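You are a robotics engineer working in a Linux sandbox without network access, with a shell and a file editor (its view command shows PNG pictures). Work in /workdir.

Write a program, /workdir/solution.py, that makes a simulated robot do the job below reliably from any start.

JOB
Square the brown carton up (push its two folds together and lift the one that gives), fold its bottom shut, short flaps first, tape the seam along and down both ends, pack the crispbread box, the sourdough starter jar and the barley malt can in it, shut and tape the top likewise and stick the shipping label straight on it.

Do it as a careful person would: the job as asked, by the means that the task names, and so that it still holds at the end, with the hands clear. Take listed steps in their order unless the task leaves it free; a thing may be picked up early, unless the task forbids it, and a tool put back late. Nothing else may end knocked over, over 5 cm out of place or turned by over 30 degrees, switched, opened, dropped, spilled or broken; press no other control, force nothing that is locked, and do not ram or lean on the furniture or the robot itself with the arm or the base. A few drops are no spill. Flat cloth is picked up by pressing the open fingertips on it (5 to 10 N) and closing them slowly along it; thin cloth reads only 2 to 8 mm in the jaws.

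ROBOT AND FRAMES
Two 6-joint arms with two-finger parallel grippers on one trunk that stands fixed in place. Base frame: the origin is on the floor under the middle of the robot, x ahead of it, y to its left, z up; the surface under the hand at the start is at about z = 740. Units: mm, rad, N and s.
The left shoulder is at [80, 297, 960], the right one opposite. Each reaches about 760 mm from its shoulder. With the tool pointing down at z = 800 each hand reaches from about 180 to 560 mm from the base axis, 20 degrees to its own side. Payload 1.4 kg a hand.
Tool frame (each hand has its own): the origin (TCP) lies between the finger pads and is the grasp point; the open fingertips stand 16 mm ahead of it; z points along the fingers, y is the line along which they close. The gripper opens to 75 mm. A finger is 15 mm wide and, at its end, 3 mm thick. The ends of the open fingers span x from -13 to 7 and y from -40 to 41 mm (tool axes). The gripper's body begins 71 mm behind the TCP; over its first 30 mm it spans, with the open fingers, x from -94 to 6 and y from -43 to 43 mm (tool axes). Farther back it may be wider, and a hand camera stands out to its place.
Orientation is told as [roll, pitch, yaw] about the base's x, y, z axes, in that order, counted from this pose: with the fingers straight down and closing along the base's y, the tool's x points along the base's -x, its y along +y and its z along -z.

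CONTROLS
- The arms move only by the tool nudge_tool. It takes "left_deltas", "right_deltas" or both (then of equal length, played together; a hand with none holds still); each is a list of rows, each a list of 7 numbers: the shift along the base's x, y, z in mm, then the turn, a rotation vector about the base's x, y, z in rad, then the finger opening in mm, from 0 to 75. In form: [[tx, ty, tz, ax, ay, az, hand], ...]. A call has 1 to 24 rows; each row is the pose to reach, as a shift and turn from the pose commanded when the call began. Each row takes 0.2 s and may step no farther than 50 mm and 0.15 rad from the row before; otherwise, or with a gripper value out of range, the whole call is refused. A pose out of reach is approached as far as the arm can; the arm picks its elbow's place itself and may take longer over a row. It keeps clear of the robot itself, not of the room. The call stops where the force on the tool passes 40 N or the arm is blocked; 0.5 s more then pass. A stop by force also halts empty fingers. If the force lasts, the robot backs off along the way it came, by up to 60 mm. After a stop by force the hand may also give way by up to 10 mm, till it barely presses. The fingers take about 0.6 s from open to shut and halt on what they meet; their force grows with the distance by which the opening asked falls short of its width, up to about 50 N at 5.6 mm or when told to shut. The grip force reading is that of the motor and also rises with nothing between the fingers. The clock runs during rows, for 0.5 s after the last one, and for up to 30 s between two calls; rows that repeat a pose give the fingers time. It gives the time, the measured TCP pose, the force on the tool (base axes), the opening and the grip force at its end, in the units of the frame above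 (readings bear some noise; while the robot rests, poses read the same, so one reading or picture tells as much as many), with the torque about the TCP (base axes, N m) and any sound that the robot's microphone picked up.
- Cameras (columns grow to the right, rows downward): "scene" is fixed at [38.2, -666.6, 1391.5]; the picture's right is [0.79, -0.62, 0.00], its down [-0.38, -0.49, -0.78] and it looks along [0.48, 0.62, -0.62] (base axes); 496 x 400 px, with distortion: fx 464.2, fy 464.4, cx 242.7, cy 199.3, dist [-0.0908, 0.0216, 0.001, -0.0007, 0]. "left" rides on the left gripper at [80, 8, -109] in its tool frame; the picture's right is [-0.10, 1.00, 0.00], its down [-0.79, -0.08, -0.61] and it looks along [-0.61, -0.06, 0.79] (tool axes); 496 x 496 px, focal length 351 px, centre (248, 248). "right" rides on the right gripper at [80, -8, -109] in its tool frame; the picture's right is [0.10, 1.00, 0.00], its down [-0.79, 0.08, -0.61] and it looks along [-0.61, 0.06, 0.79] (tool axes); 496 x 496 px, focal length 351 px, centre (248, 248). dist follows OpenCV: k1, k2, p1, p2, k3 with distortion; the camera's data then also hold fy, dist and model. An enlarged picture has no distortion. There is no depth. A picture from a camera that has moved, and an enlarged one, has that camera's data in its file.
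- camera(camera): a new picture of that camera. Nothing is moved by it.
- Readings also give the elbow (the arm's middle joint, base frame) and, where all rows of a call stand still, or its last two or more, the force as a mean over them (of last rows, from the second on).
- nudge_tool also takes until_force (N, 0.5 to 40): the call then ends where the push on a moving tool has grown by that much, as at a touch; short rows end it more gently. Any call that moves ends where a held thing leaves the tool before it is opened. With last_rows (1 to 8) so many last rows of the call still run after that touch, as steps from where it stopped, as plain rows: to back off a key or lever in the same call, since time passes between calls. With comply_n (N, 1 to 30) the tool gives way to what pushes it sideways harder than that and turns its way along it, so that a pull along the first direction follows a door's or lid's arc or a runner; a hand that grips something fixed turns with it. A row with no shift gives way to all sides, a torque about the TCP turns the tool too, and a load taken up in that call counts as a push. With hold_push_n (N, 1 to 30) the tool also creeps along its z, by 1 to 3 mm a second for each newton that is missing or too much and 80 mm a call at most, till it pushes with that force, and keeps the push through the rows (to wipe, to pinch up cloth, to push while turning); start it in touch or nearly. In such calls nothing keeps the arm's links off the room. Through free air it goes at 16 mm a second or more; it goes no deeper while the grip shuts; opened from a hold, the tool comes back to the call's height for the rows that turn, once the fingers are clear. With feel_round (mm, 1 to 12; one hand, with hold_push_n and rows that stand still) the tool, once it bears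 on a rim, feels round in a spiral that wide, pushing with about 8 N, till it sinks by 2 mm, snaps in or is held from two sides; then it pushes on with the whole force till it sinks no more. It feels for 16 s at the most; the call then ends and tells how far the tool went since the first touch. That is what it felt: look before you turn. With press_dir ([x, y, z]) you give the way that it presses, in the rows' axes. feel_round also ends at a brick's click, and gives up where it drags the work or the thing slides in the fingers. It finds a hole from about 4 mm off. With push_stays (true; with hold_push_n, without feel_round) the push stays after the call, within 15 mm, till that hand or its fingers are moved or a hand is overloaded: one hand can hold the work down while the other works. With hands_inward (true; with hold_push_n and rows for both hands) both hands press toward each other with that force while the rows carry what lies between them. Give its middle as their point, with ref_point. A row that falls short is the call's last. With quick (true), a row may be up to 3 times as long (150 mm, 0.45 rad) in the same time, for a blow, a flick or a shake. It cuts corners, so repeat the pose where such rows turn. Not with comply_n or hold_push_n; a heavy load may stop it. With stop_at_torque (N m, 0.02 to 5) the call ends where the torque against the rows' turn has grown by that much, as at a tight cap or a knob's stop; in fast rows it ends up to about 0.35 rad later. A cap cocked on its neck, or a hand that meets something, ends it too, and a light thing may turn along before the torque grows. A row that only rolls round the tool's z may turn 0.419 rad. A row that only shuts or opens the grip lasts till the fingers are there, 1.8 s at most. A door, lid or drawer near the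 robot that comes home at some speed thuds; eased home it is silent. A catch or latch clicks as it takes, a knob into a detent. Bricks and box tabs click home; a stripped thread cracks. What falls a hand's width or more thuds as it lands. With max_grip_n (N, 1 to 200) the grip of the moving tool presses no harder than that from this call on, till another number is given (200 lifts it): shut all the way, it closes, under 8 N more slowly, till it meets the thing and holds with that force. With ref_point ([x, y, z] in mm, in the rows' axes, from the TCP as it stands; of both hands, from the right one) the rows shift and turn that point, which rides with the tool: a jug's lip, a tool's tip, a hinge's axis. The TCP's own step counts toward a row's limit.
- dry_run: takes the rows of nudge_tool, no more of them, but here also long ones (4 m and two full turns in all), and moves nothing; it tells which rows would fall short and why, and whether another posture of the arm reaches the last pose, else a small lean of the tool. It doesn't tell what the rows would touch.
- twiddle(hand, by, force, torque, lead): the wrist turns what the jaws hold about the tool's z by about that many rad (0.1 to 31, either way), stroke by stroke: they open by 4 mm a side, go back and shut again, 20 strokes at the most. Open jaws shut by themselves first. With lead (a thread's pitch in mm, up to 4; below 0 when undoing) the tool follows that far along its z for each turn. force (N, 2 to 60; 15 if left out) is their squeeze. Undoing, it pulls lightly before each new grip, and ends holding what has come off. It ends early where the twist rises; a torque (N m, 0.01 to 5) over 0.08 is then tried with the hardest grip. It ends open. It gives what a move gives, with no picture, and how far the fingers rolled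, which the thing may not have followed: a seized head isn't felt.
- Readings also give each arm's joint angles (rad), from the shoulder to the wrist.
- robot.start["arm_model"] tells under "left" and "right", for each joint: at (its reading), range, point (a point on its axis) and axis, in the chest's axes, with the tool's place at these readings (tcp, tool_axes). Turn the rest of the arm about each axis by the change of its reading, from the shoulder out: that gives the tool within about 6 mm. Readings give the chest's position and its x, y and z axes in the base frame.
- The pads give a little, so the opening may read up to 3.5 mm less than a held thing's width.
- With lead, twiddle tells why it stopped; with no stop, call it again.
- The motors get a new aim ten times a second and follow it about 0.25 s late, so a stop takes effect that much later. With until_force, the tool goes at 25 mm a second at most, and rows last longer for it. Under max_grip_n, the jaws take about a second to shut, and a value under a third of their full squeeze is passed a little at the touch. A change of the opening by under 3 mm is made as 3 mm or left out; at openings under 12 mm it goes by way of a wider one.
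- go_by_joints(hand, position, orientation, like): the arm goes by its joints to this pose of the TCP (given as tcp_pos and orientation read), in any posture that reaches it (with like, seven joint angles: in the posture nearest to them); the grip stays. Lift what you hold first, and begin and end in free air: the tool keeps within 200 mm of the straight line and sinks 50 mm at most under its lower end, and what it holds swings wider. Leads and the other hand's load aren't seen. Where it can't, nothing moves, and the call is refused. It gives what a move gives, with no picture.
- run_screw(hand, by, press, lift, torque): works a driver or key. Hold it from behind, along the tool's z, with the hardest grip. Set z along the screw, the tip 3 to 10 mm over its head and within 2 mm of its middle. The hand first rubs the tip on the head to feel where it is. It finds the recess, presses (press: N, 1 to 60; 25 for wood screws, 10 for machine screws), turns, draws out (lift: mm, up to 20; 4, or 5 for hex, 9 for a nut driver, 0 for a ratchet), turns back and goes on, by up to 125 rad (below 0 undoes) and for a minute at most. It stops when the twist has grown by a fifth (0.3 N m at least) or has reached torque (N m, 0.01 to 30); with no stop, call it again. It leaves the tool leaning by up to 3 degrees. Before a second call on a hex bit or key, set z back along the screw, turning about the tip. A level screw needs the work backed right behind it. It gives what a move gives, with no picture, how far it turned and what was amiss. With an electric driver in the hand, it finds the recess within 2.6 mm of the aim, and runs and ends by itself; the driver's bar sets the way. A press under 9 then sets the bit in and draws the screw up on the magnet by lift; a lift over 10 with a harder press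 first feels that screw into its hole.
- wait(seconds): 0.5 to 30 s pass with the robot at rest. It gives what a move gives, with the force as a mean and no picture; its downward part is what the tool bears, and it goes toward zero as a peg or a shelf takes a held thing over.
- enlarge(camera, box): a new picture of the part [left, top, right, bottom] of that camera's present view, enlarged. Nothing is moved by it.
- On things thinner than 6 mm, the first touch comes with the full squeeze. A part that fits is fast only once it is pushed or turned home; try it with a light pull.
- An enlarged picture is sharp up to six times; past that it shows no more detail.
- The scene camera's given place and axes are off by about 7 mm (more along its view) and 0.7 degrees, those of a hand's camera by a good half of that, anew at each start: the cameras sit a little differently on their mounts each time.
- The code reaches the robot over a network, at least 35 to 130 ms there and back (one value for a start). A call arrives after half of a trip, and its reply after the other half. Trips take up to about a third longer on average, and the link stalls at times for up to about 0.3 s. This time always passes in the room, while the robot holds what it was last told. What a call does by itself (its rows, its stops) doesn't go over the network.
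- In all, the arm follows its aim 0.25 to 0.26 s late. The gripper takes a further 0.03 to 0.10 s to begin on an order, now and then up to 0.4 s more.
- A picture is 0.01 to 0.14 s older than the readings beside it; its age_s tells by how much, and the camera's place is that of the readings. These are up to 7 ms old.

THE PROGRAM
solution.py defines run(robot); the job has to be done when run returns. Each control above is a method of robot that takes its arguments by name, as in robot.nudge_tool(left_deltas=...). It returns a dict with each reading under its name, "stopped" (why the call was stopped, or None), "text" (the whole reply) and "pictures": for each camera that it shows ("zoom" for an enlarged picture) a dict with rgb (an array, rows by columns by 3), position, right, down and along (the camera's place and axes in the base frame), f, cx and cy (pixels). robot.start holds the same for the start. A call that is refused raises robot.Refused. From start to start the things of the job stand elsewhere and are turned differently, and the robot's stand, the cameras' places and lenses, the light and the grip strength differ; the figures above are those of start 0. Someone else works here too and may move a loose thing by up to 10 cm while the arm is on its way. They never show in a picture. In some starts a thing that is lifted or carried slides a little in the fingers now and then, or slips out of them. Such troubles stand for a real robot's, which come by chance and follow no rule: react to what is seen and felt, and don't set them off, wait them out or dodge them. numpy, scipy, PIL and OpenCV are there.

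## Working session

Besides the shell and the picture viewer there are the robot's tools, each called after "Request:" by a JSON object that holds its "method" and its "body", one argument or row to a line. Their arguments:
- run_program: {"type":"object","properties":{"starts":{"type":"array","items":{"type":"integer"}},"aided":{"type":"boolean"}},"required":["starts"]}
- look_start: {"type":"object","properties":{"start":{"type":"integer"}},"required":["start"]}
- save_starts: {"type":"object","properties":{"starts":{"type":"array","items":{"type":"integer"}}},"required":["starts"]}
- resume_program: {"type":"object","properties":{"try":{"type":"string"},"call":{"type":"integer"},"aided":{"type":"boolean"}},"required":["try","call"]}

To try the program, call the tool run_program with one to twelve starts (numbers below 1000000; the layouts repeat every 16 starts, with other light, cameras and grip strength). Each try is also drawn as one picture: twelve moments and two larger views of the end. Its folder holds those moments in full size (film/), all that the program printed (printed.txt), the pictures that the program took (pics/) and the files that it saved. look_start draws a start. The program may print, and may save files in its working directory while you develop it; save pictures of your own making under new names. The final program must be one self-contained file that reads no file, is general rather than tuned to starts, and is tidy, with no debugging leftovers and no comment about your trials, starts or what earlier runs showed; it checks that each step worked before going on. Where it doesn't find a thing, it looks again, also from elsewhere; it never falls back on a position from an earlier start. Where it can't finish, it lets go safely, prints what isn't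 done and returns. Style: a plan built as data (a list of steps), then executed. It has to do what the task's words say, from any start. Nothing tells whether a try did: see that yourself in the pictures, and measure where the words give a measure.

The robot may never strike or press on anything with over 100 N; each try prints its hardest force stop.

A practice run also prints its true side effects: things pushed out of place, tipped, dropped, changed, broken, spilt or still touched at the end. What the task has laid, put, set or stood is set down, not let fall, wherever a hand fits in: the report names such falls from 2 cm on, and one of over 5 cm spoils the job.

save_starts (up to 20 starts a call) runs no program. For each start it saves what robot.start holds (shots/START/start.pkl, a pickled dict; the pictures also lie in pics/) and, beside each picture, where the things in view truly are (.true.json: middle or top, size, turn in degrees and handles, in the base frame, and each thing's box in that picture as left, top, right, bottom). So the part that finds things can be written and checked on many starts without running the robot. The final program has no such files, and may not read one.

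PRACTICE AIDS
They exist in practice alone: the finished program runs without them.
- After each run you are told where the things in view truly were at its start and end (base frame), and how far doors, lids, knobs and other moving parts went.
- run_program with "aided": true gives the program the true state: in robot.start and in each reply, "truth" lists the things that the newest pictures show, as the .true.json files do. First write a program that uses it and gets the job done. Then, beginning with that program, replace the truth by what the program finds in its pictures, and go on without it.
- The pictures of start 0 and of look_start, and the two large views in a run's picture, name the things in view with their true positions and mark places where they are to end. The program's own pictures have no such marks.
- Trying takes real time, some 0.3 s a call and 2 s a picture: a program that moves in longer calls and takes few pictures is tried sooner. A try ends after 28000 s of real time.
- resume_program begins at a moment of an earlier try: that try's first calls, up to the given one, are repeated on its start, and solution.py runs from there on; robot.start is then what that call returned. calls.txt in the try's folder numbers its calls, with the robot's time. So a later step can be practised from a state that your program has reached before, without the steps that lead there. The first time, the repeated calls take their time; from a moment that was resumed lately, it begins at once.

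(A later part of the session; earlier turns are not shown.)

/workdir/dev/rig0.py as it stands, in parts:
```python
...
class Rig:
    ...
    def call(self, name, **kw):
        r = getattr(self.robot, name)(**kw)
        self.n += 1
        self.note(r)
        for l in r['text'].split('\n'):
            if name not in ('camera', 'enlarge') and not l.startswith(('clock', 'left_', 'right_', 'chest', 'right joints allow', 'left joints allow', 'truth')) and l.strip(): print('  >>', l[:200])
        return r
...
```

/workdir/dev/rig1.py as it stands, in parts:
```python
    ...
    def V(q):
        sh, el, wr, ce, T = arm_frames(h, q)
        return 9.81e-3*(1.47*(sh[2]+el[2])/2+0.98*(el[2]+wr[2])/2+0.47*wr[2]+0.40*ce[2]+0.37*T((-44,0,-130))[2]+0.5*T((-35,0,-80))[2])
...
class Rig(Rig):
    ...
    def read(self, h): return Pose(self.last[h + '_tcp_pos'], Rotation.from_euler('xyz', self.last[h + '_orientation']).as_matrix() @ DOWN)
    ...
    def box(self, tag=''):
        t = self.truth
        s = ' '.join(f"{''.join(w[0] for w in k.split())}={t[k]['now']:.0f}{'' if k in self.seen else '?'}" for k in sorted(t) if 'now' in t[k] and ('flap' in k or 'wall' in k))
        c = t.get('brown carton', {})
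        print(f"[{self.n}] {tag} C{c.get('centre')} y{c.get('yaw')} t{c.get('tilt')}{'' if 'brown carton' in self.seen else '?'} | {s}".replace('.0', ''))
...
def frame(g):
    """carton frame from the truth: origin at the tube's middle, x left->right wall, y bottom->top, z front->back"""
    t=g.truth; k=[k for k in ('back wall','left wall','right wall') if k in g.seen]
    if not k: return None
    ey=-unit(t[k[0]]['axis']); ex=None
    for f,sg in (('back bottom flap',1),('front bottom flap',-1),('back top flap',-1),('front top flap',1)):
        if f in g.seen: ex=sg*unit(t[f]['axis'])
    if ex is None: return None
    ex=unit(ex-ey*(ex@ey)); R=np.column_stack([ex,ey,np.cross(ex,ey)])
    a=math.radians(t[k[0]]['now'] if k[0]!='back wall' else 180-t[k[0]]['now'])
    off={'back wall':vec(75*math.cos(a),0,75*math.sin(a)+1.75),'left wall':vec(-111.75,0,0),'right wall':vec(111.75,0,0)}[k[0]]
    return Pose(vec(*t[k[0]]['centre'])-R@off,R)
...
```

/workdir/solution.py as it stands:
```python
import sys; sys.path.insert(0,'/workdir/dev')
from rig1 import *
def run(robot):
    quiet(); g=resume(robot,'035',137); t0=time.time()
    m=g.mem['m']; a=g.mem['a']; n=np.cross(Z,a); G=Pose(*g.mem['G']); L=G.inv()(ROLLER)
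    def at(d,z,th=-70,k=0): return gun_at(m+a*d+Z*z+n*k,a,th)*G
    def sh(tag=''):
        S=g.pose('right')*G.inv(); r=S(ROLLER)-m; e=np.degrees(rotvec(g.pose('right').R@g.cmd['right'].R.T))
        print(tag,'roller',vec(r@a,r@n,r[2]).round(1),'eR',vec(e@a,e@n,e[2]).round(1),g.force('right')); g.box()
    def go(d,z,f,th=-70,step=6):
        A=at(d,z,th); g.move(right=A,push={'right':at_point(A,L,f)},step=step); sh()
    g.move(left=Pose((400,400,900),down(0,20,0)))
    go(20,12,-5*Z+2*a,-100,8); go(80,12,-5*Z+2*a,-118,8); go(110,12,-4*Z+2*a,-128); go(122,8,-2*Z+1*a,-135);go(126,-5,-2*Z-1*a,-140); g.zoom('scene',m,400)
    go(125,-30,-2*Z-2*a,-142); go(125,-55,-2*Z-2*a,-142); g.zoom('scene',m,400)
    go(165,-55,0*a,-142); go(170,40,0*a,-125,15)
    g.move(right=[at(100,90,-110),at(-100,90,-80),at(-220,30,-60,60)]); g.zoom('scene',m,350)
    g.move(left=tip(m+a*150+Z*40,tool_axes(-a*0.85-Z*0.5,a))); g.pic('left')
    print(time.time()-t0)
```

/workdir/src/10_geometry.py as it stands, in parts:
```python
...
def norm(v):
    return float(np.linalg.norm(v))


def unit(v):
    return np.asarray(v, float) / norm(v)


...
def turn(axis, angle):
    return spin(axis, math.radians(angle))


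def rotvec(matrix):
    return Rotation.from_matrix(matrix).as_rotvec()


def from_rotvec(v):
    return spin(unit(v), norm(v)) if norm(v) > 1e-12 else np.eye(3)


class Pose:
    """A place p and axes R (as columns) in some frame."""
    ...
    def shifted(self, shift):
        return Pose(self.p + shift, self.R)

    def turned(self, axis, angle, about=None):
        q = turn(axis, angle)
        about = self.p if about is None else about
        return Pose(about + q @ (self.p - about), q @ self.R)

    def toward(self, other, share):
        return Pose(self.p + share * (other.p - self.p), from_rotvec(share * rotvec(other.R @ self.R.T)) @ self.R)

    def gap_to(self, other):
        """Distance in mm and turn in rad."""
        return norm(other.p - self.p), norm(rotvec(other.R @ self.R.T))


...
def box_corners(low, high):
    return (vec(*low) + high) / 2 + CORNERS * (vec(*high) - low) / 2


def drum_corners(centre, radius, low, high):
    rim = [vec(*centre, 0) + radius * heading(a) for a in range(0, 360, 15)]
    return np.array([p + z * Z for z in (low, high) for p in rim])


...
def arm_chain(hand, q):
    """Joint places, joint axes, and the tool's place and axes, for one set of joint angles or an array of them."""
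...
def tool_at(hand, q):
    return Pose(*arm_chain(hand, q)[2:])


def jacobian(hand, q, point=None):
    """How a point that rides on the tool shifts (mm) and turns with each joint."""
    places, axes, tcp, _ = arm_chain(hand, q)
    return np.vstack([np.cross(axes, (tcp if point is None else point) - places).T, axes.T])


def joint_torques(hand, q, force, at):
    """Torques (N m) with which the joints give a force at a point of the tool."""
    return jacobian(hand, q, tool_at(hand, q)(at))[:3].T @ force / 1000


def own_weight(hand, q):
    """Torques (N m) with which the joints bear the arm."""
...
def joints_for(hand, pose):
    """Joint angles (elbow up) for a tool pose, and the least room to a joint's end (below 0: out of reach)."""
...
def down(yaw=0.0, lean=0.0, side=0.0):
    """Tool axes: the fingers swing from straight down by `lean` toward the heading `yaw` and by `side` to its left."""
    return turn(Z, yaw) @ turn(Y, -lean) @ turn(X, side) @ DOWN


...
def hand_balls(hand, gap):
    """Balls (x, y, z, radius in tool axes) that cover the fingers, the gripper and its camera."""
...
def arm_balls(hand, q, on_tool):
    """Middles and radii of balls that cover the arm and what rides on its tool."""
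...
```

```bash
cd /workdir; cat > src/20_arms.py <<'E'


# ---------------------------------------------------------------- moving the arms

STIFFNESS = vec(80, 80, 80, 10, 10, 10)
FRICTION = vec(5.5, 18.5, 17, 29, 22, 22) / 1000
FLEX = vec(0, 2, 2, 5, 5, 0) / 1000
NO_FORCE = np.zeros(3)
# Unknown errors: per hand six joint zeros and the camera's mount (shift, turn); then the scene camera's mount.
ERROR_SLOT = {'left': slice(0, 12), 'right': slice(12, 24), 'scene': slice(24, 30)}
ERROR_SIZE = np.r_[2 * [0.03, 0.05, 0.05, 0.07, 0.05, 0.05, 3, 3, 3, 0.006, 0.006, 0.006], 6, 6, 6, 0.01, 0.01, 0.01]


class Trouble(Exception):
    """A step has not worked."""


class Way:
    """A pose that a hand passes, with its finger gap there and the force that it gives at the tool point `at`."""

    def __init__(self, pose, gap=None, force=NO_FORCE, at=TIP, pace=35.0, rest=0):
        self.pose, self.gap, self.force, self.at, self.pace, self.rest = pose, gap, force, at, pace, rest


class Load:
    """What a hand carries: its weight, its middle of mass and balls that cover it, in tool axes."""

    def __init__(self, weight=0.0, middle=NO_FORCE, balls=()):
        self.weight, self.middle, self.balls = weight, middle, np.reshape(balls, (-1, 4))


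class Arms:
    """Moves both hands to true poses, allowing for the joints' errors, friction and give."""

    def __init__(self, robot):
        self.robot = robot
        self.reply = robot.start
        self.errors = np.zeros(len(ERROR_SIZE))
        self.doubt = np.diag(ERROR_SIZE ** 2)
        self.load = {hand: Load() for hand in HANDS}
        self.gap = {hand: float(np.clip(self.reply[hand + '_finger_gap'], 0, 75)) for hand in HANDS}
        self.sent, self.goal, self.drag, self.pictures = {}, {}, {}, {}
        self.adrift = set()
        self.heard = ''
        for hand in HANDS:
            self.take_stock(hand)

    def take_stock(self, hand):
        """The hand is commanded to where it is."""
        self.sent[hand] = self.reading(hand)
        self.drag[hand] = np.zeros(6)
        self.goal[hand] = Way(self.sent[hand])
        self.goal[hand] = Way(self.pose(hand))

    def call(self, control, **arguments):
        reply = getattr(self.robot, control)(**arguments)
        if 'left_tcp_pos' in reply:
            self.reply = reply
        if control not in ('camera', 'enlarge'):
            self.pictures = dict(reply.get('pictures') or {})
            self.heard += ' '.join(re.findall(r'heard: (.*)', reply['text'])) + ' '
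        return reply

    def reading(self, hand):
        angles = Rotation.from_euler('xyz', self.reply[hand + '_orientation'])
        return Pose(self.reply[hand + '_tcp_pos'], angles.as_matrix() @ DOWN)

    def opening(self, hand):
        return self.reply[hand + '_finger_gap']

    def force(self, hand):
        return np.array(self.reply[hand + '_wrist_force'], float)

    def effort(self, hand, q, way):
        """Joint torques for the load and the push."""
        load = self.load[hand]
        return joint_torques(hand, q, load.weight * Z, load.middle) + joint_torques(hand, q, way.force, way.at)

    def bent_joints(self, hand):
        """The joint angles as read, with the links' bend but without the zeros' errors."""
        q = joints_for(hand, self.reading(hand))[0]
        return q - FLEX * (own_weight(hand, q) + self.effort(hand, q, self.goal[hand]))

    def joints(self, hand):
        return self.bent_joints(hand) + self.errors[ERROR_SLOT[hand]][:6]

    def pose(self, hand):
        return tool_at(hand, self.joints(hand))

    def tip(self, hand):
        return self.pose(hand)(TIP)

    def aim(self, hand):
        return self.goal[hand].pose

    def on_tool(self, hand):
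        return np.vstack([hand_balls(hand, max(self.gap[hand], self.opening(hand))), self.load[hand].balls])

    def command_for(self, hand, q, way, drag):
        effort = self.effort(hand, q, way)
        q = (q - self.errors[ERROR_SLOT[hand]][:6] + FLEX * (own_weight(hand, q) + effort)
             + effort / STIFFNESS + drag * FRICTION)
        return np.clip(q, JOINT_RANGE[:, 0] + 0.01, JOINT_RANGE[:, 1] - 0.01)

    def spread(self, stages):
        """Cuts stages (each a dict of hand: Way) into short steps."""
        last, gaps, steps = dict(self.goal), dict(self.gap), []
        for stage in stages:
            count = 1
            for hand, way in stage.items():
                shift, angle = last[hand].pose.gap_to(way.pose)
                count = max(count, math.ceil(max(shift / way.pace, angle / min(0.13, 0.04 + way.pace / 400)) - 0.01))
                gaps[hand] = gaps[hand] if way.gap is None else way.gap
            for i in range(count + max(way.rest for way in stage.values())):
                share = min(1.0, (i + 1) / count)
                steps.append({hand: Way(last[hand].pose.toward(way.pose, share), gaps[hand],
                                        last[hand].force + share * (way.force - last[hand].force), way.at)
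                              for hand, way in stage.items()})
            last.update(stage)
        return steps

    def rows_for(self, steps):
        """For each row and each hand that it moves: the pose to command, the Way and the joints' drag."""
        sent, drag, rows = dict(self.sent), dict(self.drag), []
        joints = {hand: joints_for(hand, self.aim(hand))[0] for hand in HANDS}
        for number, step in enumerate(steps):
            wanted, count = {}, 1
            for hand, way in step.items():
                q, room = joints_for(hand, way.pose)
                if room < -0.2:
                    raise Trouble(f'the {hand} hand cannot reach {way.pose.p.round()}')
                drag[hand] = np.clip(drag[hand] + (q - joints[hand]) / 0.002, -1, 1)
                joints[hand] = q
                wanted[hand] = tool_at(hand, self.command_for(hand, q, way, drag[hand]))
                shift, angle = sent[hand].gap_to(wanted[hand])
                count = max(count, math.ceil(max(shift / 49, angle / 0.147)))
            rows += [(number, {hand: (sent[hand].toward(wanted[hand], (i + 1) / count), step[hand], drag[hand])
                               for hand in step}) for i in range(count)]
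            sent.update(wanted)
        return rows

    def run(self, *stages, letting_go=False, **options):
        """Takes the hands through the stages. With letting_go it goes on when something leaves the fingers."""
        steps = self.spread(stages)
        while steps:
            rows = self.rows_for(steps)
            while len(rows) > 24:
                rows = [row for row in rows if row[0] < rows[24][0]] or rows[:24]
            deltas, ends = {}, {}
            for hand in HANDS:
                if any(hand in row for _, row in rows):
                    entry, lines = (self.sent[hand], Way(self.aim(hand), self.gap[hand]), self.drag[hand]), []
                    for _, row in rows:
                        entry = row.get(hand, entry)
                        lines.append([*map(float, entry[0].p - self.sent[hand].p),
                                      *map(float, rotvec(entry[0].R @ self.sent[hand].R.T)), float(entry[1].gap)])
                    deltas[hand + '_deltas'], ends[hand] = lines, entry
            reply = self.call('nudge_tool', **deltas, **options)
            self.adrift.update(hand for hand in ends if f'{hand} hand out of reach' in reply['text'])
            if not reply['stopped']:
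                for hand, (sent, way, drag) in ends.items():
                    self.sent[hand], self.goal[hand], self.drag[hand], self.gap[hand] = sent, way, drag, way.gap
                steps = steps[rows[-1][0] + 1:]
                continue
            reached = min(len(rows), int((re.findall(r'row (\d+)', reply['stopped']) or [1])[0]))
            for hand in ends:
                self.gap[hand] = deltas[hand + '_deltas'][reached - 1][6]
                self.take_stock(hand)
            if not (letting_go and 'left the tool' in reply['stopped']):
                self.adrift.update(ends)
                raise Trouble(reply['stopped'].split(';')[0])
            steps = steps[rows[reached - 1][0] + 1:]

    def grip(self, hand, gap, **options):
        way = self.goal[hand]
        self.run({hand: Way(way.pose, gap, way.force, way.at, rest=2)}, letting_go=True, **options)

    def regain(self):
        """In free air: makes sure again of the commanded pose after rows that fell short."""
        for hand in sorted(self.adrift):
            self.take_stock(hand)
            pose = self.sent[hand]
            try:
                self.call('go_by_joints', hand=hand, position=list(map(float, pose.p)),
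                          orientation=list(map(float, Rotation.from_matrix(pose.R @ DOWN).as_euler('xyz'))),
                          like=list(map(float, self.reply[hand + '_joint angles'])))
            except self.robot.Refused:
                continue
            self.adrift.discard(hand)


# ---------------------------------------------------------------- free ways through the room

BODY = (Pose((30, 0, 800)), vec(100, 370, 105)), (Pose((60, 300, 950)), vec(55, 55, 60)), \
    (Pose((60, -300, 950)), vec(55, 55, 60))
HOME = {hand: Pose((235, 325 * SIDE[hand], 965), down(-12 * SIDE[hand], 3)) for hand in HANDS}


def block(pose, low, high):
    """A box as its middle's pose and its half sizes."""
    return pose * Pose((vec(*low) + high) / 2), (vec(*high) - low) / 2


def off_block(middles, radii, pose, half):
    out = np.abs(pose.inv()(middles)) - half
    return (np.linalg.norm(np.maximum(out, 0), axis=-1) + np.minimum(out.max(-1), 0) - radii).min(-1)


def off_balls(middles, radii, others, other_radii):
    apart = np.linalg.norm(middles[..., :, None, :] - others[..., None, :, :], axis=-1)
    return (apart - radii[:, None] - other_radii).min((-1, -2))


def joint_line(stations):
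    """Joint angles in small steps through the stations."""
    line = [stations[0]]
    for start, end in zip(stations, stations[1:]):
        count = max(1, math.ceil(np.max(np.abs(end - start) / vec(0.07, 0.07, 0.07, 0.1, 0.1, 0.12))))
        line += [start + (end - start) * (i + 1) / count for i in range(count)]
    return np.array(line)


class Router:
    """Finds ways for the hands that keep clear of the blocks, the robot's body and each other."""

    MARGIN = 22.0
    ARM_MARGIN = 18.0

    def __init__(self, arms, blocks):
        self.arms, self.blocks = arms, blocks

    def clearance(self, hand, q, other=None):
        """Free distance (mm) at joint angles q; `other` are the other arm's."""
        on_tool = self.arms.on_tool(hand)
        middles, radii = arm_balls(hand, q, on_tool)
        n = len(on_tool)
        free = [off_block(middles, radii, *b) for b in self.blocks]
        free += [off_block(middles[..., :n, :], radii[:n], *b) for b in BODY]
        free.append(off_balls(middles[..., :n, :], radii[:n], middles[..., n:n + 7, :], radii[n:n + 7]))
        if other is not None:
            others = arm_balls(OTHER[hand], other, self.arms.on_tool(OTHER[hand]))
            free.append(off_balls(middles, radii, *others) - self.ARM_MARGIN)
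        return np.min(free, 0)

    def shortfall(self, hand, line, other):
        """By how much a line comes nearer to things than the margin, or than its own ends do."""
        free = self.clearance(hand, line, other)
        tips = arm_chain(hand, line)[2]
        wanted = np.full(len(line), self.MARGIN)
        for end in (0, -1):
            wanted = np.minimum(wanted, free[end] - 2 + 0.2 * np.linalg.norm(tips - tips[end], axis=1))
        return float(np.max(wanted - free))

    def line(self, hand, start, end, other=None):
        def raised(q, height):
            pose = tool_at(hand, q)
            for shift in (height * Z, height * Z - 0.3 * height * pose.R[:, 2], -height * pose.R[:, 2]):
                lifted, room = joints_for(hand, pose.shifted(shift))
                if room > 0.03:
                    return lifted
            return np.clip(q - vec(0, height / 400, 0, 0, 0, 0), *JOINT_RANGE.T)

        firsts = [[]] + [[raised(start, height)] for height in (50, 110, 180)]
        lasts = [[]] + [[raised(end, height)] for height in (50, 110, 180)]
        dice = np.random.default_rng(0)
        middles = [[], [joints_for(hand, HOME[hand])[0]]]
        middles += [[np.clip((start + end) / 2 - vec(0, 0.2, 0, 0, 0, 0) + dice.normal(0, 0.35, 6),
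                             JOINT_RANGE[:, 0] + 0.1, JOINT_RANGE[:, 1] - 0.1)] for _ in range(25)]
        lines = sorted((joint_line([start] + a + b + c + [end]) for a in firsts for b in middles for c in lasts),
                       key=len)
        best = None
        for line in lines:
            short = self.shortfall(hand, line, other)
            if best is None or short < best[0]:
                best = short, line
            if short <= 0:
                break
        return best

    def stages(self, targets, pace):
        """Stages that bring the hands to their target poses: together if that is safe, else in turn."""
        starts = {hand: joints_for(hand, self.arms.aim(hand))[0] for hand in HANDS}
        ends = {hand: joints_for(hand, pose)[0] for hand, pose in targets.items()}
        for hand, pose in targets.items():
            if joints_for(hand, pose)[1] < -0.1:
                raise Trouble(f'the {hand} hand cannot reach {pose.p.round()}')
        plans = []
        if len(targets) == 2:
            lines = {hand: self.line(hand, starts[hand], ends[hand])[1] for hand in HANDS}
            shares = np.linspace(0, 1, max(len(line) for line in lines.values()))
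            lines = {hand: np.column_stack([np.interp(shares, np.linspace(0, 1, len(line)), q) for q in line.T])
                     for hand, line in lines.items()}
            plans.append((max(self.shortfall(hand, lines[hand], lines[OTHER[hand]]) for hand in HANDS),
                          [{hand: lines[hand][i] for hand in HANDS} for i in range(1, len(shares))]))
        for order in itertools.permutations(targets):
            if not plans or min(short for short, _ in plans) > 0:
                now, worst, plan = dict(starts), -math.inf, []
                for hand in order:
                    short, line = self.line(hand, starts[hand], ends[hand], now[OTHER[hand]])
                    now[hand], worst, plan = ends[hand], max(worst, short), plan + [{hand: q} for q in line[1:]]
                plans.append((worst, plan))
        short, plan = min(plans, key=lambda p: p[0])
        if short > self.MARGIN:
            raise Trouble('there is no free way for the hands')
        return [{hand: Way(tool_at(hand, q), pace=pace) for hand, q in step.items()} for step in plan]
E
cat > dev/build <<'E'
#!/usr/bin/env python3
"""build [final] : src/*.py (+ dev/tail.py + dev/exp.py) -> solution.py"""
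import glob, sys
s=''.join(open(f).read() for f in sorted(glob.glob('/workdir/src/*.py')))
if 'final' not in sys.argv: s+=open('/workdir/dev/tail.py').read()+open('/workdir/dev/exp.py').read()
open('/workdir/solution.py','w').write(s); compile(s,'solution.py','exec'); print(s.count('\n'),'lines')
E
chmod +x dev/build; python3 dev/mont.py 003 c=5 s=0.6; ls runs/003_start4/pics runs/007_start8/pics | grep png | tr '\n' ' '
```

```text
/workdir/runs/003_start4 9 (1485, 594)
000_left.png 000_right.png 000_scene.png 003_right.png 005_scene.png 006_zoom.png 007_zoom.png 008_zoom.png 010_right.png 011_zoom.png 013_right.png 014_zoom.png 000_left.png 000_right.png 000_scene.png 002_scene.png 003_zoom.png 004_zoom.png 005_zoom.png 
```

View /workdir/tmp/a.png

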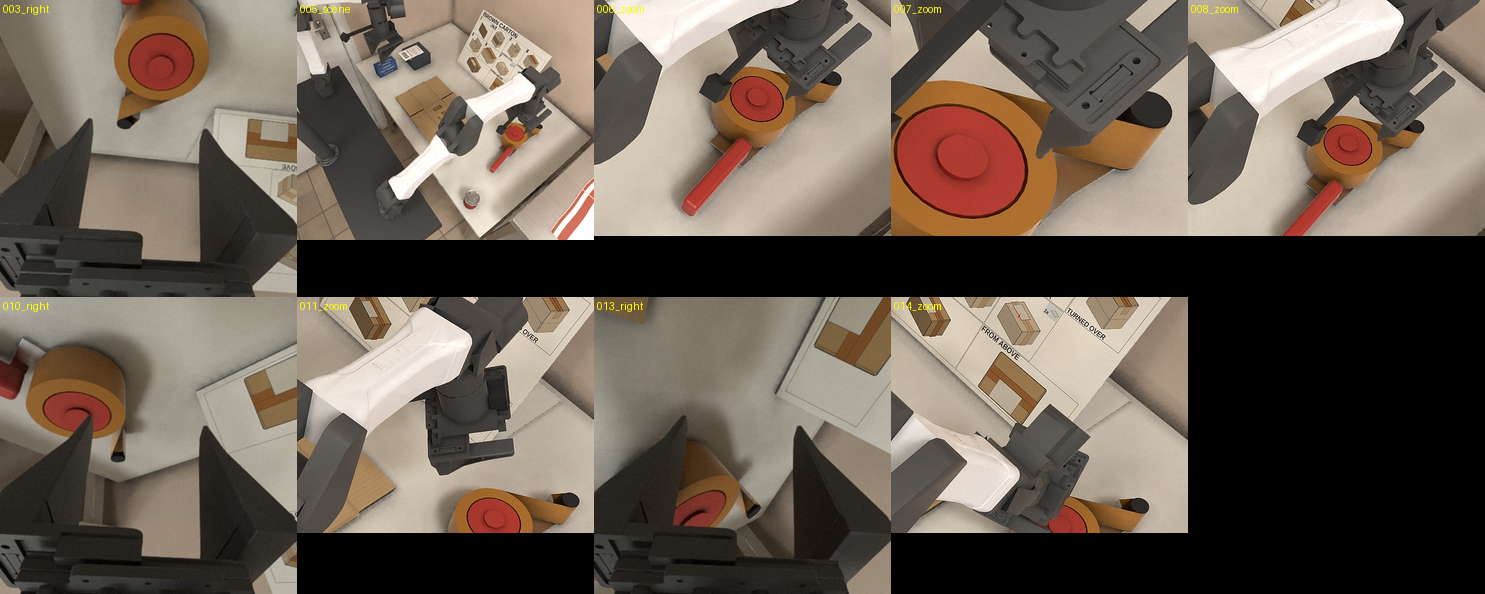

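```bash
cd /workdir; cat > src/30_vision.py <<'E'


# ---------------------------------------------------------------- pictures

def ramp(values, none, full):
    return np.clip((values - none) / (full - none), 0, 1)


def sample(image, uv, outside=0.0):
    """Values of a picture at places (..., 2)."""
    flat = (uv.reshape(-1, 2) - 0.5).astype(np.float32)
    flat = np.pad(flat, ((0, -len(flat) % 256), (0, 0))).reshape(-1, 256, 2)
    values = cv2.remap(image, flat, None, cv2.INTER_LINEAR, borderValue=outside)
    return values.reshape(-1, *image.shape[2:])[:uv.size // 2].reshape(uv.shape[:-1] + image.shape[2:])


class View:
    """A picture, with the state of the arms when it was taken."""

    def __init__(self, arms, camera, picture, whites):
        self.camera = camera
        self.rgb = cv2.GaussianBlur(np.asarray(picture['rgb'], np.float32), (0, 0), 0.7) + 4
        self.size = vec(*self.rgb.shape[1::-1])
        self.focal, self.centre = picture['f'], vec(picture['cx'], picture['cy'])
        left, _, right = np.linalg.svd(np.column_stack([picture[k] for k in ('right', 'down', 'along')]))
        self.told = Pose(picture['position'], left @ right)
        self.joints = {hand: arms.bent_joints(hand) for hand in HANDS}
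        self.on_tool = {hand: arms.on_tool(hand) for hand in HANDS}
        self.shake = np.zeros(6) + 1e-6
        if camera in HANDS:
            self.told = arms.reading(camera).inv() * self.told
            self.shake = vec(1, 1, 1, 0.003, 0.003, 0.003) * (1 + norm(arms.goal[camera].force) / 3)
        self.whites, self.maps = whites, {}
        self.add_white(self.eye(arms.errors))

    def add_white(self, eye):
        """The table's colour, where enough of it shows, goes to this camera's list."""
        spots = np.array([(x, y, TABLE) for x in range(330, 640, 8) for y in range(-420, 420, 8)])
        colours = sample(self.rgb, self.pixels(eye, spots)[0], math.nan)
        colours = colours[np.isfinite(colours[:, 0]) & (colours[:, 1] > 70)]
        if len(colours) > 150:
            blue = colours[:, 2]
            white = np.median(colours[(blue >= np.percentile(blue, 65)) & (blue <= np.percentile(blue, 90))], 0)
            if white[0] < 1.55 * white[2]:
                self.whites.setdefault(self.camera, []).append(white)

    def eye(self, errors):
        """The camera's true pose."""
        own = errors[ERROR_SLOT[self.camera]]
        if self.camera == 'scene':
            return Pose(self.told.p + own[:3], from_rotvec(own[3:]) @ self.told.R)
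        mounted = Pose(self.told.p + own[6:9], from_rotvec(own[9:]) @ self.told.R)
        return tool_at(self.camera, self.joints[self.camera] + own[:6]) * mounted

    def eye_by_errors(self, errors):
        """How the camera shifts and turns with each unknown error."""
        change = np.zeros((6, len(errors)))
        if self.camera == 'scene':
            change[:, ERROR_SLOT['scene']] = np.eye(6)
        else:
            q = self.joints[self.camera] + errors[ERROR_SLOT[self.camera]][:6]
            change[:, ERROR_SLOT[self.camera]] = np.hstack(
                [jacobian(self.camera, q, self.eye(errors).p), np.kron(np.eye(2), tool_at(self.camera, q).R)])
        return change

    def pixels(self, eye, points):
        seen = eye.inv()(points)
        return self.centre + self.focal * seen[..., :2] / np.maximum(seen[..., 2:], 1.0), seen[..., 2]

    def colour(self, kind):
        """For each pixel, how much it looks like that kind of surface (0 to 1)."""
        if not self.maps:
            white = np.median(self.whites.get(self.camera, [vec(205, 192, 174)]), 0)
            red, green, blue = np.moveaxis(np.log(self.rgb / white).astype(np.float32), 2, 0)
            u, v, light = red - green, green - blue, np.exp(green)
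            warm, off = (0.48 * u + 0.875 * v) / 0.33, np.abs(0.875 * u - 0.48 * v)
            plain = ramp(np.hypot(u, v), 0.24, 0.14)
            self.maps = {
                'card': ramp(warm, 0.15, 0.9) * ramp(off, 0.25, 0.15) * ramp(light, 0.08, 0.16),
                'orange': ramp(warm, 0.7, 1.9) * ramp(off, 0.4, 0.25),
                'red': ramp(u - 0.5 * v, 0.12, 0.65),
                'green': ramp(-u, 0.06, 0.33) * ramp(v, -0.08, 0.0),
                'blue': ramp(-v - 0.3 * u, 0.12, 0.4),
                'dark': plain * ramp(light, 0.45, 0.36),
                'pale': ramp(light, 0.35, 0.75) * ramp(np.hypot(u, v), 0.26, 0.12),
                'light': light}
        return self.maps[kind]

    def hidden(self, eye, errors, depth):
        """1 where the robot may stand in front of something at that depth."""
        mask = np.zeros(self.rgb.shape[:2], np.uint8)
        for hand in HANDS:
            if hand != self.camera:
                q = self.joints[hand] + errors[ERROR_SLOT[hand]][:6]
                balls = self.on_tool[hand][:len(hand_balls(hand, 0))]
                middles, radii = arm_balls(hand, q, balls)
                for uv, far, radius in list(zip(*self.pixels(eye, middles), radii))[len(balls):]:
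                    if radius < far < depth + 100:
                        cv2.circle(mask, tuple(int(k) for k in uv), int(self.focal * (radius + 5) / far), 1, -1)
        dark = cv2.morphologyEx((self.colour('dark') > 0.5).astype(np.uint8), cv2.MORPH_OPEN, np.ones((5, 5)))
        return np.maximum(mask, cv2.dilate(dark, np.ones((5, 5)))).astype(np.float32)


class Outline:
    """Spots along the outline of convex parts in a view: each lies on the edge between two corners."""

    def __init__(self, view, eye, parts, spacing):
        corners = np.vstack([corners for _, corners in parts])
        uv, depth = view.pixels(eye, corners)
        cover = np.zeros(view.rgb.shape[:2], np.float32)
        spots, first = [np.zeros((0, 6))], 0
        for number, (_, own) in enumerate(parts):
            index, first = np.arange(first, first + len(own)), first + len(own)
            if depth[index].min() < 20:
                continue
            ring = index[cv2.convexHull(uv[index].astype(np.float32), returnPoints=False)[:, 0]]
            cv2.fillConvexPoly(cover, np.round(16 * (uv[ring] - 0.5)).astype(np.int32), 1.0, shift=4)
            sides = uv[np.roll(ring, -1)] - uv[ring]
            lengths = np.linalg.norm(sides, axis=1) + 1e-9
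            along = np.arange(spacing / 2, lengths.sum(), spacing)
            side = np.searchsorted(np.cumsum(lengths), along)
            share = 1 - (np.cumsum(lengths)[side] - along) / lengths[side]
            outward = sides[side, ::-1] * (1, -1) / lengths[side, None]
            spots.append(np.column_stack([ring[side], np.roll(ring, -1)[side], share, outward, 0 * side + number]))
        spots = np.vstack(spots)
        start, end, share = spots[:, 0].astype(int), spots[:, 1].astype(int), spots[:, 2]
        self.uv = uv[start] + share[:, None] * (uv[end] - uv[start])
        keep = np.maximum(*(sample(cover, self.uv + k * spots[:, 3:5]) for k in (2.0, 4.0))) < 0.3 \
            if len(spots) else np.zeros(0, bool)
        share = share * depth[start] / (share * depth[start] + (1 - share) * depth[end])
        self.start, self.end, self.share, self.uv = start[keep], end[keep], share[keep, None], self.uv[keep]
        self.outward = spots[keep, 3:5]
        self.kinds = np.array([kind for kind, _ in parts])[spots[keep, 5].astype(int)]
        self.depth = float(np.mean(depth))

    def points(self, corners):
        return corners[self.start] + self.share * (corners[self.end] - corners[self.start])

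    def measure(self, view, hidden, reach):
        """Where the colour ends along each spot's normal: the pixel, whether it was found, whether it could be."""
        width = max(6, int(reach))
        offsets = np.arange(-2 * math.ceil(reach) - width, 2 * math.ceil(reach) + width + 1) / 2
        places = self.uv[:, None] + offsets[:, None] * self.outward[:, None]
        profile = np.zeros(places.shape[:2])
        for kind in set(self.kinds):
            profile[self.kinds == kind] = sample(view.colour(kind), places[self.kinds == kind])
        sums = [np.cumsum(values, 1) for values in (profile, sample(hidden, places, 1.0))]
        inner, outer = sums[0][:, width:-width] - sums[0][:, :-2 * width], sums[0][:, 2 * width:] - sums[0][:, width:-width]
        blind = sums[1][:, 2 * width:] - sums[1][:, :-2 * width] > 0.5
        middles = offsets[width:-width] + 0.25
        step = (inner - outer) / width
        best = np.argmax(np.where(blind, -1, step) - 0.15 * np.abs(middles) / reach, 1)
        rows, at = np.arange(len(best)), np.clip(best, 1, len(middles) - 2)
        before, here, after = (step[rows, at + k] for k in (-1, 0, 1))
        found = (here > 0.4) & ~blind[rows, at] & (at == best)
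        fine = np.clip(0.25 * (after - before) / np.maximum(2 * here - before - after, 1e-3), -0.5, 0.5)
        return self.uv + (middles[at] + fine)[:, None] * self.outward, found, ~blind[:, len(middles) // 2] | found


class Eyes:
    """Finds things by their outlines, and learns the arms' and cameras' errors while it does."""

    def __init__(self, arms):
        self.arms = arms
        self.scene = {k: v for k, v in arms.robot.start['pictures']['scene'].items() if k != 'rgb'}
        self.frame = arms.robot.start['pictures']['scene']['rgb'].shape[1::-1]
        self.whites = {}

    def hand_view(self, hand):
        picture = self.arms.pictures.get(hand) or self.arms.call('camera', camera=hand)['pictures'][hand]
        return View(self.arms, hand, picture, self.whites)

    def scene_view(self, point, width):
        """The scene camera's view of a patch that wide round a point."""
        seen = [np.dot(point - vec(*self.scene['position']), self.scene[k]) for k in ('right', 'down', 'along')]
        size = np.minimum(self.scene['f'] * width / seen[2], self.frame)
        middle = vec(self.scene['cx'], self.scene['cy']) + self.scene['f'] * vec(*seen[:2]) / seen[2]
        corner = np.clip(middle - size / 2, 0, self.frame - size)
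        reply = self.arms.call('enlarge', camera='scene', box=[int(k) for k in (*corner, *(corner + size))])
        return View(self.arms, 'scene', reply['pictures']['zoom'], self.whites)

    def search(self, thing, views, spans, turns, step):
        """The thing shifted over the table and turned to where its outline fits best."""
        shifts = np.array([(x, y, 0.0) for x in np.arange(-spans[0], spans[0] + 1, step)
                           for y in np.arange(-spans[1], spans[1] + 1, step)])
        scores = np.zeros((len(turns), len(shifts)))
        for view in views:
            eye, soft = view.eye(self.arms.errors), {}
            depth = float(view.pixels(eye, thing.pose.p)[1])
            if depth < 60:
                continue
            width = max(2.0, 0.8 * step * view.focal / depth)
            shown = 1 - view.hidden(eye, self.arms.errors, depth)
            for row, angle in zip(scores, turns):
                parts = thing.moved(thing.pose.turned(Z, angle)).parts()
                outline = Outline(view, eye, parts, max(width, thing.girth / 70 * view.focal / depth))
                uv = view.pixels(eye, shifts[:, None] + outline.points(np.vstack([c for _, c in parts])))[0]
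                for kind in set(outline.kinds):
                    if kind not in soft:
                        soft[kind] = cv2.GaussianBlur((view.colour(kind) - 0.5) * shown, (0, 0), width / 2)
                    own = outline.kinds == kind
                    inner, outer = (sample(soft[kind], uv[:, own] + k * width * outline.outward[own]) for k in (-1, 1))
                    row += np.minimum(inner, -outer).clip(-0.15, None).sum(1) / len(own)
        angle, shift = np.unravel_index(np.argmax(scores), scores.shape)
        return thing.moved(thing.pose.turned(Z, turns[angle]).shifted(shifts[shift]))

    def fit(self, thing, views, reaches=(12, 8, 5, 3, 2), learn=True):
        """The thing as it fits the views best, or None where too little of its outline is borne out."""
        own, known = len(thing.spread), len(self.arms.errors)
        x = np.zeros(own + known + 6 * len(views))
        prior = np.diag(np.concatenate([thing.spread, np.ones(known)] + [view.shake for view in views]) ** -2.0)
        prior[own:own + known, own:own + known] = np.linalg.inv(self.arms.doubt)
        hidden = {}

        def corners_at(values):
            return np.vstack([corners for _, corners in thing.varied(values).parts()])

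        for reach in reaches:
            errors, corners = self.arms.errors + x[own:own + known], corners_at(x[:own])
            parts = thing.varied(x[:own]).parts()
            by_own = np.stack([(corners_at(x[:own] + 0.01 * e) - corners) / 0.01 for e in np.eye(own)], -1)
            sights, could = [], 0
            for number, view in enumerate(views):
                slot = slice(own + known + 6 * number, own + known + 6 * number + 6)
                eye = view.eye(errors)
                eye = Pose(eye.p + x[slot][:3], from_rotvec(x[slot][3:]) @ eye.R)
                outline = Outline(view, eye, parts, 5.0)
                if not len(outline.uv) or outline.depth < 60:
                    continue
                if number not in hidden:
                    hidden[number] = view.hidden(eye, errors, outline.depth)
                scale = view.focal / outline.depth
                pixels, found, visible = outline.measure(view, hidden[number], max(2.0, reach * scale))
                points = outline.points(corners)
                uv, depth = view.pixels(eye, points)
                slant = np.sum((uv - view.centre) * outline.outward, 1) / view.focal
                pull = np.column_stack([outline.outward, -slant]) @ eye.R.T * (view.focal / depth[:, None])
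                by_eye = np.hstack([-pull, np.cross(pull, points - eye.p)])
                rows = np.zeros((len(uv), len(x)))
                moves = by_own[outline.start] + outline.share[..., None] * (by_own[outline.end] - by_own[outline.start])
                rows[:, :own] = np.einsum('nk,nkp->np', pull, moves)
                rows[:, own:own + known], rows[:, slot] = by_eye @ view.eye_by_errors(errors), by_eye
                noise = max(0.7, 0.6 * scale, reach * scale / 4)
                sights.append(np.column_stack([rows, np.sum((pixels - uv) * outline.outward, 1)])[found] / noise)
                could += visible.sum()
            sights = np.vstack(sights + [np.zeros((0, len(x) + 1))])
            rows, misses, change = sights[:, :-1], sights[:, -1], np.zeros(len(x))
            for softness in (9, 4, 2, 1.5, 1.5):
                weights = 0.15 / (1 + (misses - rows @ change) ** 2 / softness)
                knowledge = prior + rows.T @ (weights[:, None] * rows)
                change = np.linalg.solve(knowledge, rows.T @ (weights * misses) - prior @ x)
            x += change
        borne_out = np.sum(np.abs(misses - rows @ change) < 2.5)
        doubt = np.linalg.inv(knowledge)
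        fitted = thing.varied(x[:own])
        fitted.match, fitted.doubt = borne_out / max(could, 1), np.sqrt(np.diag(doubt)[:own])
        if borne_out < 20 or fitted.match < thing.least_match:
            return None
        if learn:
            self.arms.errors = self.arms.errors + x[own:own + known]
            self.arms.doubt = doubt[own:own + known, own:own + known] + np.diag((0.01 * ERROR_SIZE) ** 2)
        return fitted
E
cat > src/40_things.py <<'E'


# ---------------------------------------------------------------- the things

class Thing:
    """A rigid thing on the table: coloured convex parts and the box that bounds it, in its own axes."""

    least_match = 0.45

    def __init__(self, name, shapes, low, high, weight=0.0, round_one=False):
        self.name, self.shapes, self.low, self.high, self.weight = name, shapes, vec(*low), vec(*high), weight
        self.round_one = round_one
        self.girth = 2 * float(np.sum(self.high[:2] - self.low[:2]))
        self.spread = vec(30, 30, 0.01 if round_one else 15)
        self.pose = Pose((0, 0, TABLE - self.low[2]))

    def moved(self, pose):
        twin = object.__new__(type(self))
        twin.__dict__.update(self.__dict__, pose=pose)
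        return twin

    def varied(self, values):
        return self.moved(self.pose.turned(Z, values[2]).shifted(vec(values[0], values[1], 0)))

    def parts(self):
        return [(kind, self.pose(corners)) for kind, corners in self.shapes]

    def block(self):
        return block(self.pose, self.low, self.high)


JAR = Thing('sourdough starter jar', [('green', drum_corners((0, 0), 27, 24, 36))],
            (-27, -27, -36), (27, 27, 36), 1.5, True)
CAN = Thing('barley malt can', [('red', drum_corners((0, 0), 26, -33, 33))], (-26, -26, -35), (26, 26, 35), 1.5, True)
CRISPBREAD = Thing('crispbread box', [('blue', box_corners((-55, -24, -33), (55, 24, 33)))],
                   (-55, -24, -33), (55, 24, 33), 1.0)
GOODS = (CRISPBREAD, JAR, CAN)

# The tape gun's axes: x toward its nose, y toward its blade, z up as it lies.
HANDLE_Y, ROLLER = -18.3, vec(140, -47, 0)
GUN = Thing('tape gun', [('red', box_corners((-153, HANDLE_Y - 10, -16), (-27, HANDLE_Y + 10, 16))),
                         ('orange', drum_corners((36, 10), 52.5, -24, 24))], (-153, -62, -29), (153, 63, 29), 4.4)

LONG, WIDE, CARD, FLAP = 220.0, 150.0, 3.5, 75.0
LONG_WALL, SHORT_WALL = 50.6, 47.0
BOTTOM, TOP = 0, 1


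class Carton(Thing):
    """Axes: x along the long walls, y from the bottom to the top. Walls 0 and 2 are long, 1 and 3 short.

    `fold` is the angle between the walls, `flaps[end, wall]` how far each flap is folded in.
    """

    def __init__(self):
        self.name, self.girth = 'carton', 1100.0
        self.pose, self.fold, self.flaps = Pose(), 2.0, np.zeros((2, 4))
        self.loose, self.spread = [], vec(30, 30, 10, 0.01)

    def posed(self, pose=None, fold=None):
        """The carton so placed, resting on the table."""
        twin = self.moved(self.pose if pose is None else pose)
        twin.fold, twin.flaps = self.fold if fold is None else fold, self.flaps.copy()
        twin.pose = twin.pose.shifted((TABLE - twin.pose(twin.slabs())[..., 2].min()) * Z)
        return twin

    def doubting(self, fold=0.01, flaps=(), by=15.0):
        """The carton with its fold and these flaps to be measured too."""
        twin = self.moved(self.pose)
        twin.loose, twin.spread = list(flaps), vec(30, 30, 10, fold, *[by] * len(flaps))
        return twin

    def varied(self, values):
        twin = self.posed(super().varied(values).pose, self.fold + values[3])
        for flap, change in zip(self.loose, values[4:]):
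            twin.flaps[flap] += change
        return twin

    def creases(self):
        slope = WIDE / 2 * vec(cos(self.fold), 0, sin(self.fold))
        return np.array([a * LONG / 2 * X + b * slope for a, b in ((-1, -1), (1, -1), (1, 1), (-1, 1))])

    def slabs(self):
        """Corners of the four walls, each followed by its bottom flap and its top flap."""
        creases, slabs, shares = self.creases(), [], (CORNERS + 1) / 2
        for wall in range(4):
            start, span = creases[wall], creases[(wall + 1) % 4] - creases[wall]
            along, half = unit(span), SHORT_WALL if wall % 2 else LONG_WALL
            out = vec(along[2], 0, -along[0])
            slabs.append(start - half * Y + shares @ [span, 2 * half * Y, CARD * out])
            for end, up in ((BOTTOM, -Y), (TOP, Y)):
                c, s = cos(self.flaps[end, wall]), sin(self.flaps[end, wall])
                slabs.append(start + 3 * along + half * up
                             + shares @ [span - 6 * along, FLAP * (c * up - s * out), CARD * (c * out + s * up)])
        return np.array(slabs)

    def parts(self):
        return [('card', corners) for corners in self.pose(self.slabs())]

    def block(self):
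        corners = self.slabs().reshape(-1, 3)
        return block(self.pose, corners.min(0), corners.max(0))
E
cat > dev/tail.py <<'E'


# ================================================================ DEV ONLY
import pickle, sys, time, glob, os, traceback
np.set_printoptions(precision=1, suppress=True, linewidth=170)
sys.modules.setdefault(__name__, sys.modules.get(__name__) or type(sys)(__name__))
class Dev:
    n = 0; truth = {}; seen = set(); log = []; t0 = time.time(); arms = None
def f1(v): return '[' + ' '.join('%.1f' % x for x in np.ravel(v)) + ']'
def note(r):
    Dev.seen = set()
    for t in r.get('truth') or []:
        k = t['name'].replace('brown carton ', ''); Dev.truth[k] = t; Dev.seen.add(k)
_call = Arms.call
def call(self, control, **kw):
    Dev.arms = self
    r = _call(self, control, **kw); Dev.n += 1; note(r)
    for l in r['text'].split('\n'):
        if control not in ('camera', 'enlarge') and l.strip() and not l.startswith(('clock', 'left_', 'right_', 'chest', 'right joints allow', 'left joints allow', 'truth', 'stops so')): print(f'  [{Dev.n}] >>', l[:170])
    return r
Arms.call = call
_rows = Arms.rows_for
def rows_for(self, steps):
    for h in HANDS:
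        rooms = [joints_for(h, s[h].pose) for s in steps if h in s]
        if rooms and min(r for _, r in rooms) < 0.0: q, r = min(rooms, key=lambda a: a[1]); print(f'  !! {h} room {r:.2f} q', ' '.join('%.2f' % x for x in q))
    return _rows(self, steps)
Arms.rows_for = rows_for
class Pick(pickle.Pickler):
    def reducer_override(self, o):
        return NotImplemented
    def persistent_id(self, o):
        if isinstance(o, type) and o.__name__ in globals() and globals()[o.__name__] is o and o.__module__ == __name__: return o.__name__
        if Dev.arms is not None and o is Dev.arms.robot: return 'ROBOT'
class Unpick(pickle.Unpickler):
    def persistent_load(self, k): return Dev.robot if k == 'ROBOT' else globals()[k]
def dump(o, path):
    with open(path, 'wb') as f: Pick(f).dump(o)
def undump(path):
    return Unpick(open(path, 'rb')).load()
def view_state(self):
    d = dict(self.__dict__); d['maps'] = {}; d['rgb'] = np.round(self.rgb - 4).clip(0, 255).astype(np.uint8); return d
def view_set(self, d):
    self.__dict__.update(d); self.rgb = self.rgb.astype(np.float32) + 4
View.__getstate__ = view_state; View.__setstate__ = view_set
def show(tag='', hands=HANDS):
    a = Dev.arms
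    for h in hands:
        m = a.pose(h); g = a.aim(h)
        print(f"[{Dev.n}] {tag} {h[0]} tip={f1(m(TIP))} e={f1(m.p - g.p)} eR={f1(np.degrees(rotvec(m.R @ g.R.T)))} F={f1(a.force(h))} gap={a.opening(h)}")
def true_carton():
    t = Dev.truth; k = [k for k in ('back wall', 'left wall', 'right wall') if k in Dev.seen]
    if not k: return None
    ey = -unit(t[k[0]]['axis']); ex = None
    for f, sg in (('back bottom flap', 1), ('front bottom flap', -1), ('back top flap', -1), ('front top flap', 1)):
        if f in Dev.seen: ex = sg * unit(t[f]['axis'])
    if ex is None: return None
    ex = unit(ex - ey * (ex @ ey)); R = np.column_stack([ex, ey, np.cross(ex, ey)])
    a = t[k[0]]['now'] if k[0] != 'back wall' else 180 - t[k[0]]['now']
    off = {'back wall': vec(75 * cos(a), 0, 75 * sin(a) + 1.75), 'left wall': vec(-110 - 1.75 * sin(a), 0, 1.75 * cos(a)), 'right wall': vec(110 + 1.75 * sin(a), 0, -1.75 * cos(a))}[k[0]]
    return Pose(vec(*t[k[0]]['centre']) - R @ off, R), a
def box(tag=''):
    t = Dev.truth; T = true_carton()
    s = ' '.join(f"{''.join(w[0] for w in k.split())}={t[k]['now']:.0f}{'' if k in Dev.seen else '?'}" for k in sorted(t) if 'now' in t[k] and 'flap' in k and abs(t[k]['now']) > 3)
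    print(f"[{Dev.n}] {tag} true", (f"{f1(T[0].p)} ex{(T[0].R[:,0]*100).round().astype(int)} ey{(T[0].R[:,1]*100).round().astype(int)} yaw {T[0].yaw:.1f} fold {T[1]:.0f}" if T else '-'), s)
def true_of(name):
    for k, t in Dev.truth.items():
        if name in k and 'goal' not in k and 'centre' in t: return f"{t['centre']} y{t.get('yaw')} t{t.get('tilt')}{'' if k in Dev.seen else '(old)'}"
def draw(thing, views, errors):
    out = []
    for v in views:
        im = np.ascontiguousarray((v.rgb - 4).clip(0, 255).astype(np.uint8)); e = v.eye(errors)
        for th in (thing if isinstance(thing, list) else [thing]):
            o = Outline(v, e, th.parts(), 4.0)
            for p in o.uv:
                if 0 <= p[0] < im.shape[1] and 0 <= p[1] < im.shape[0]: cv2.circle(im, (int(p[0]), int(p[1])), 1, (0, 255, 0), -1)
        s = 496 / max(im.shape[:2]); im = cv2.resize(im, None, fx=s, fy=s); c = np.zeros((496, 496, 3), np.uint8); c[:im.shape[0], :im.shape[1]] = im[:496, :496]; out.append(c)
    return out
def sheet(ims, path='/workdir/tmp/a.png', cols=4, scale=1.0):
    cols = min(cols, len(ims)); ims = ims + [0 * ims[0]] * (-len(ims) % cols)
    W = np.vstack([np.hstack(ims[i:i + cols]) for i in range(0, len(ims), cols)])
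    cv2.imwrite(path, cv2.resize(W, None, fx=scale, fy=scale, interpolation=cv2.INTER_AREA)[:, :, ::-1])
def begin(robot):
    sys.stdout = open('log.txt', 'w', buffering=1); Dev.robot = robot; Dev.t0 = time.time(); note(robot.start)
E
cat > dev/exp.py <<'E'
def run(robot):
    begin(robot); arms = Arms(robot); Dev.arms = arms; eyes = Eyes(arms)
    blocks = [block(Pose(), (150, -900, 0), (1200, 900, 830)), block(Pose(), (0, 450, 0), (1200, 900, 2000)), block(Pose(), (0, -900, 0), (1200, -450, 920)), block(Pose(), (620, -900, 0), (1200, 900, 1200))]
    R = Router(arms, blocks); V = []
    def go(**t):
        st = R.stages(t, 45.0); arms.run(*st, {h: Way(p, 75, rest=1) for h, p in t.items()}); show(); V.extend(eyes.hand_view(h) for h in t)
    go(**{h: Pose((330, 290 * SIDE[h], 1035), down(-3 * SIDE[h], 20)) for h in HANDS})
    go(**HOME); V.append(eyes.scene_view(vec(480, 0, 740), 1100))
    for x, y, z, yaw, lean, side in ((400, 150, 1020, -25, 16, 0), (430, 140, 900, -85, 5, 0), (440, 170, 930, 20, 5, -40), (330, 110, 880, -35, 35, 0), (470, 150, 900, -110, -5, 25)):
        go(**{h: Pose((x, y * SIDE[h], z), down(yaw * SIDE[h], lean, side * SIDE[h])) for h in HANDS})
    go(**HOME)
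    for k in ('crispbread box', 'sourdough starter jar', 'barley malt can', 'red tape gun', 'shipping label'):
        if k in Dev.truth: V.append(eyes.scene_view(vec(*Dev.truth[k]['centre']), 330 if 'gun' in k else 200))
    dump((arms, eyes, V, Dev.truth), 'views.pkl'); print('real', time.time() - Dev.t0)
E
cat > dev/mock <<'E'
#!/usr/bin/env python3
"""dry-run solution.py against an ideal robot (no vision)"""
import sys, os, pickle, re, json, glob, numpy as np
from scipy.spatial.transform import Rotation
G={'__name__':'sol'}; exec(compile(open('/workdir/solution.py').read(),'/workdir/solution.py','exec'),G); globals().update({k:v for k,v in G.items() if not k.startswith('__')})
start=pickle.load(open("/workdir/shots/4/start.pkl",'rb'))
class Robot:
    class Refused(Exception): pass
    def __init__(s):
        s.start=start; s.r=dict(start); s.t=0; s.pics=0; s.mock=True; s.sync(start)
    def sync(s,r): s.r.update({k:v for k,v in r.items() if k.startswith(('left','right'))}); s.c={h:Pose(r[h+'_tcp_pos'],Rotation.from_euler('xyz',r[h+'_orientation']).as_matrix()@DOWN) for h in SIDE}; s.s={h:np.zeros(6) for h in SIDE}
    def out(s,**k):
        for h in SIDE:
            P=tool_at(h,joints_for(h,s.c[h])[0]-s.s[h]*FRICTION)
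            s.r[h+'_tcp_pos']=list(P.p); s.r[h+'_orientation']=list(Rotation.from_matrix(P.R@DOWN).as_euler('xyz')); s.r[h+'_joint angles']=list(np.insert(joints_for(h,P)[0],2,0))
        return {**s.r,'stopped':None,'text':'','pictures':{**start['pictures'],'zoom':start['pictures']['scene']}}
    def nudge_tool(s,**k):
        for h in SIDE:
            rows=k.get(h+'_deltas')
            if rows:
                assert len(rows)<=24; c=s.c[h]; prev=c; s.pics+=1
                for r in rows:
                    P=Pose(c.p+r[:3],from_rotvec(r[3:6])@c.R); d=prev.gap_to(P); assert d[0]<=50 and d[1]<=0.15 and 0<=r[6]<=75,(d,r)
                    s.s[h]=np.clip(s.s[h]+(joints_for(h,P)[0]-joints_for(h,prev)[0])/FRICTION,-1,1); prev=P
                s.c[h]=P; s.r[h+'_finger_gap']=r[6]; n=len(rows)
        s.t+=0.2*n+0.6; return s.out()
    def enlarge(s,**k): s.pics+=1; return s.out()
    camera=enlarge
    def __getattr__(s,n): return lambda **k:s.out()
os.makedirs('/workdir/tmp/mock',exist_ok=True); os.chdir('/workdir/tmp/mock'); so=sys.stdout; r=Robot()
try: G['run'](r)
finally:
    sys.stdout=so; print('mock: calls',G['Dev'].n,'pictures',r.pics,'sim s',round(r.t)); print(''.join(l for l in open('log.txt') if '!!' in l or '-v' in sys.argv),end='')
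E
dev/build; time dev/mock
```

```text
1007 lines
mock: calls 10 pictures 19 sim s 30
real	0m2.600s
user	0m2.365s
sys	0m0.269s
```

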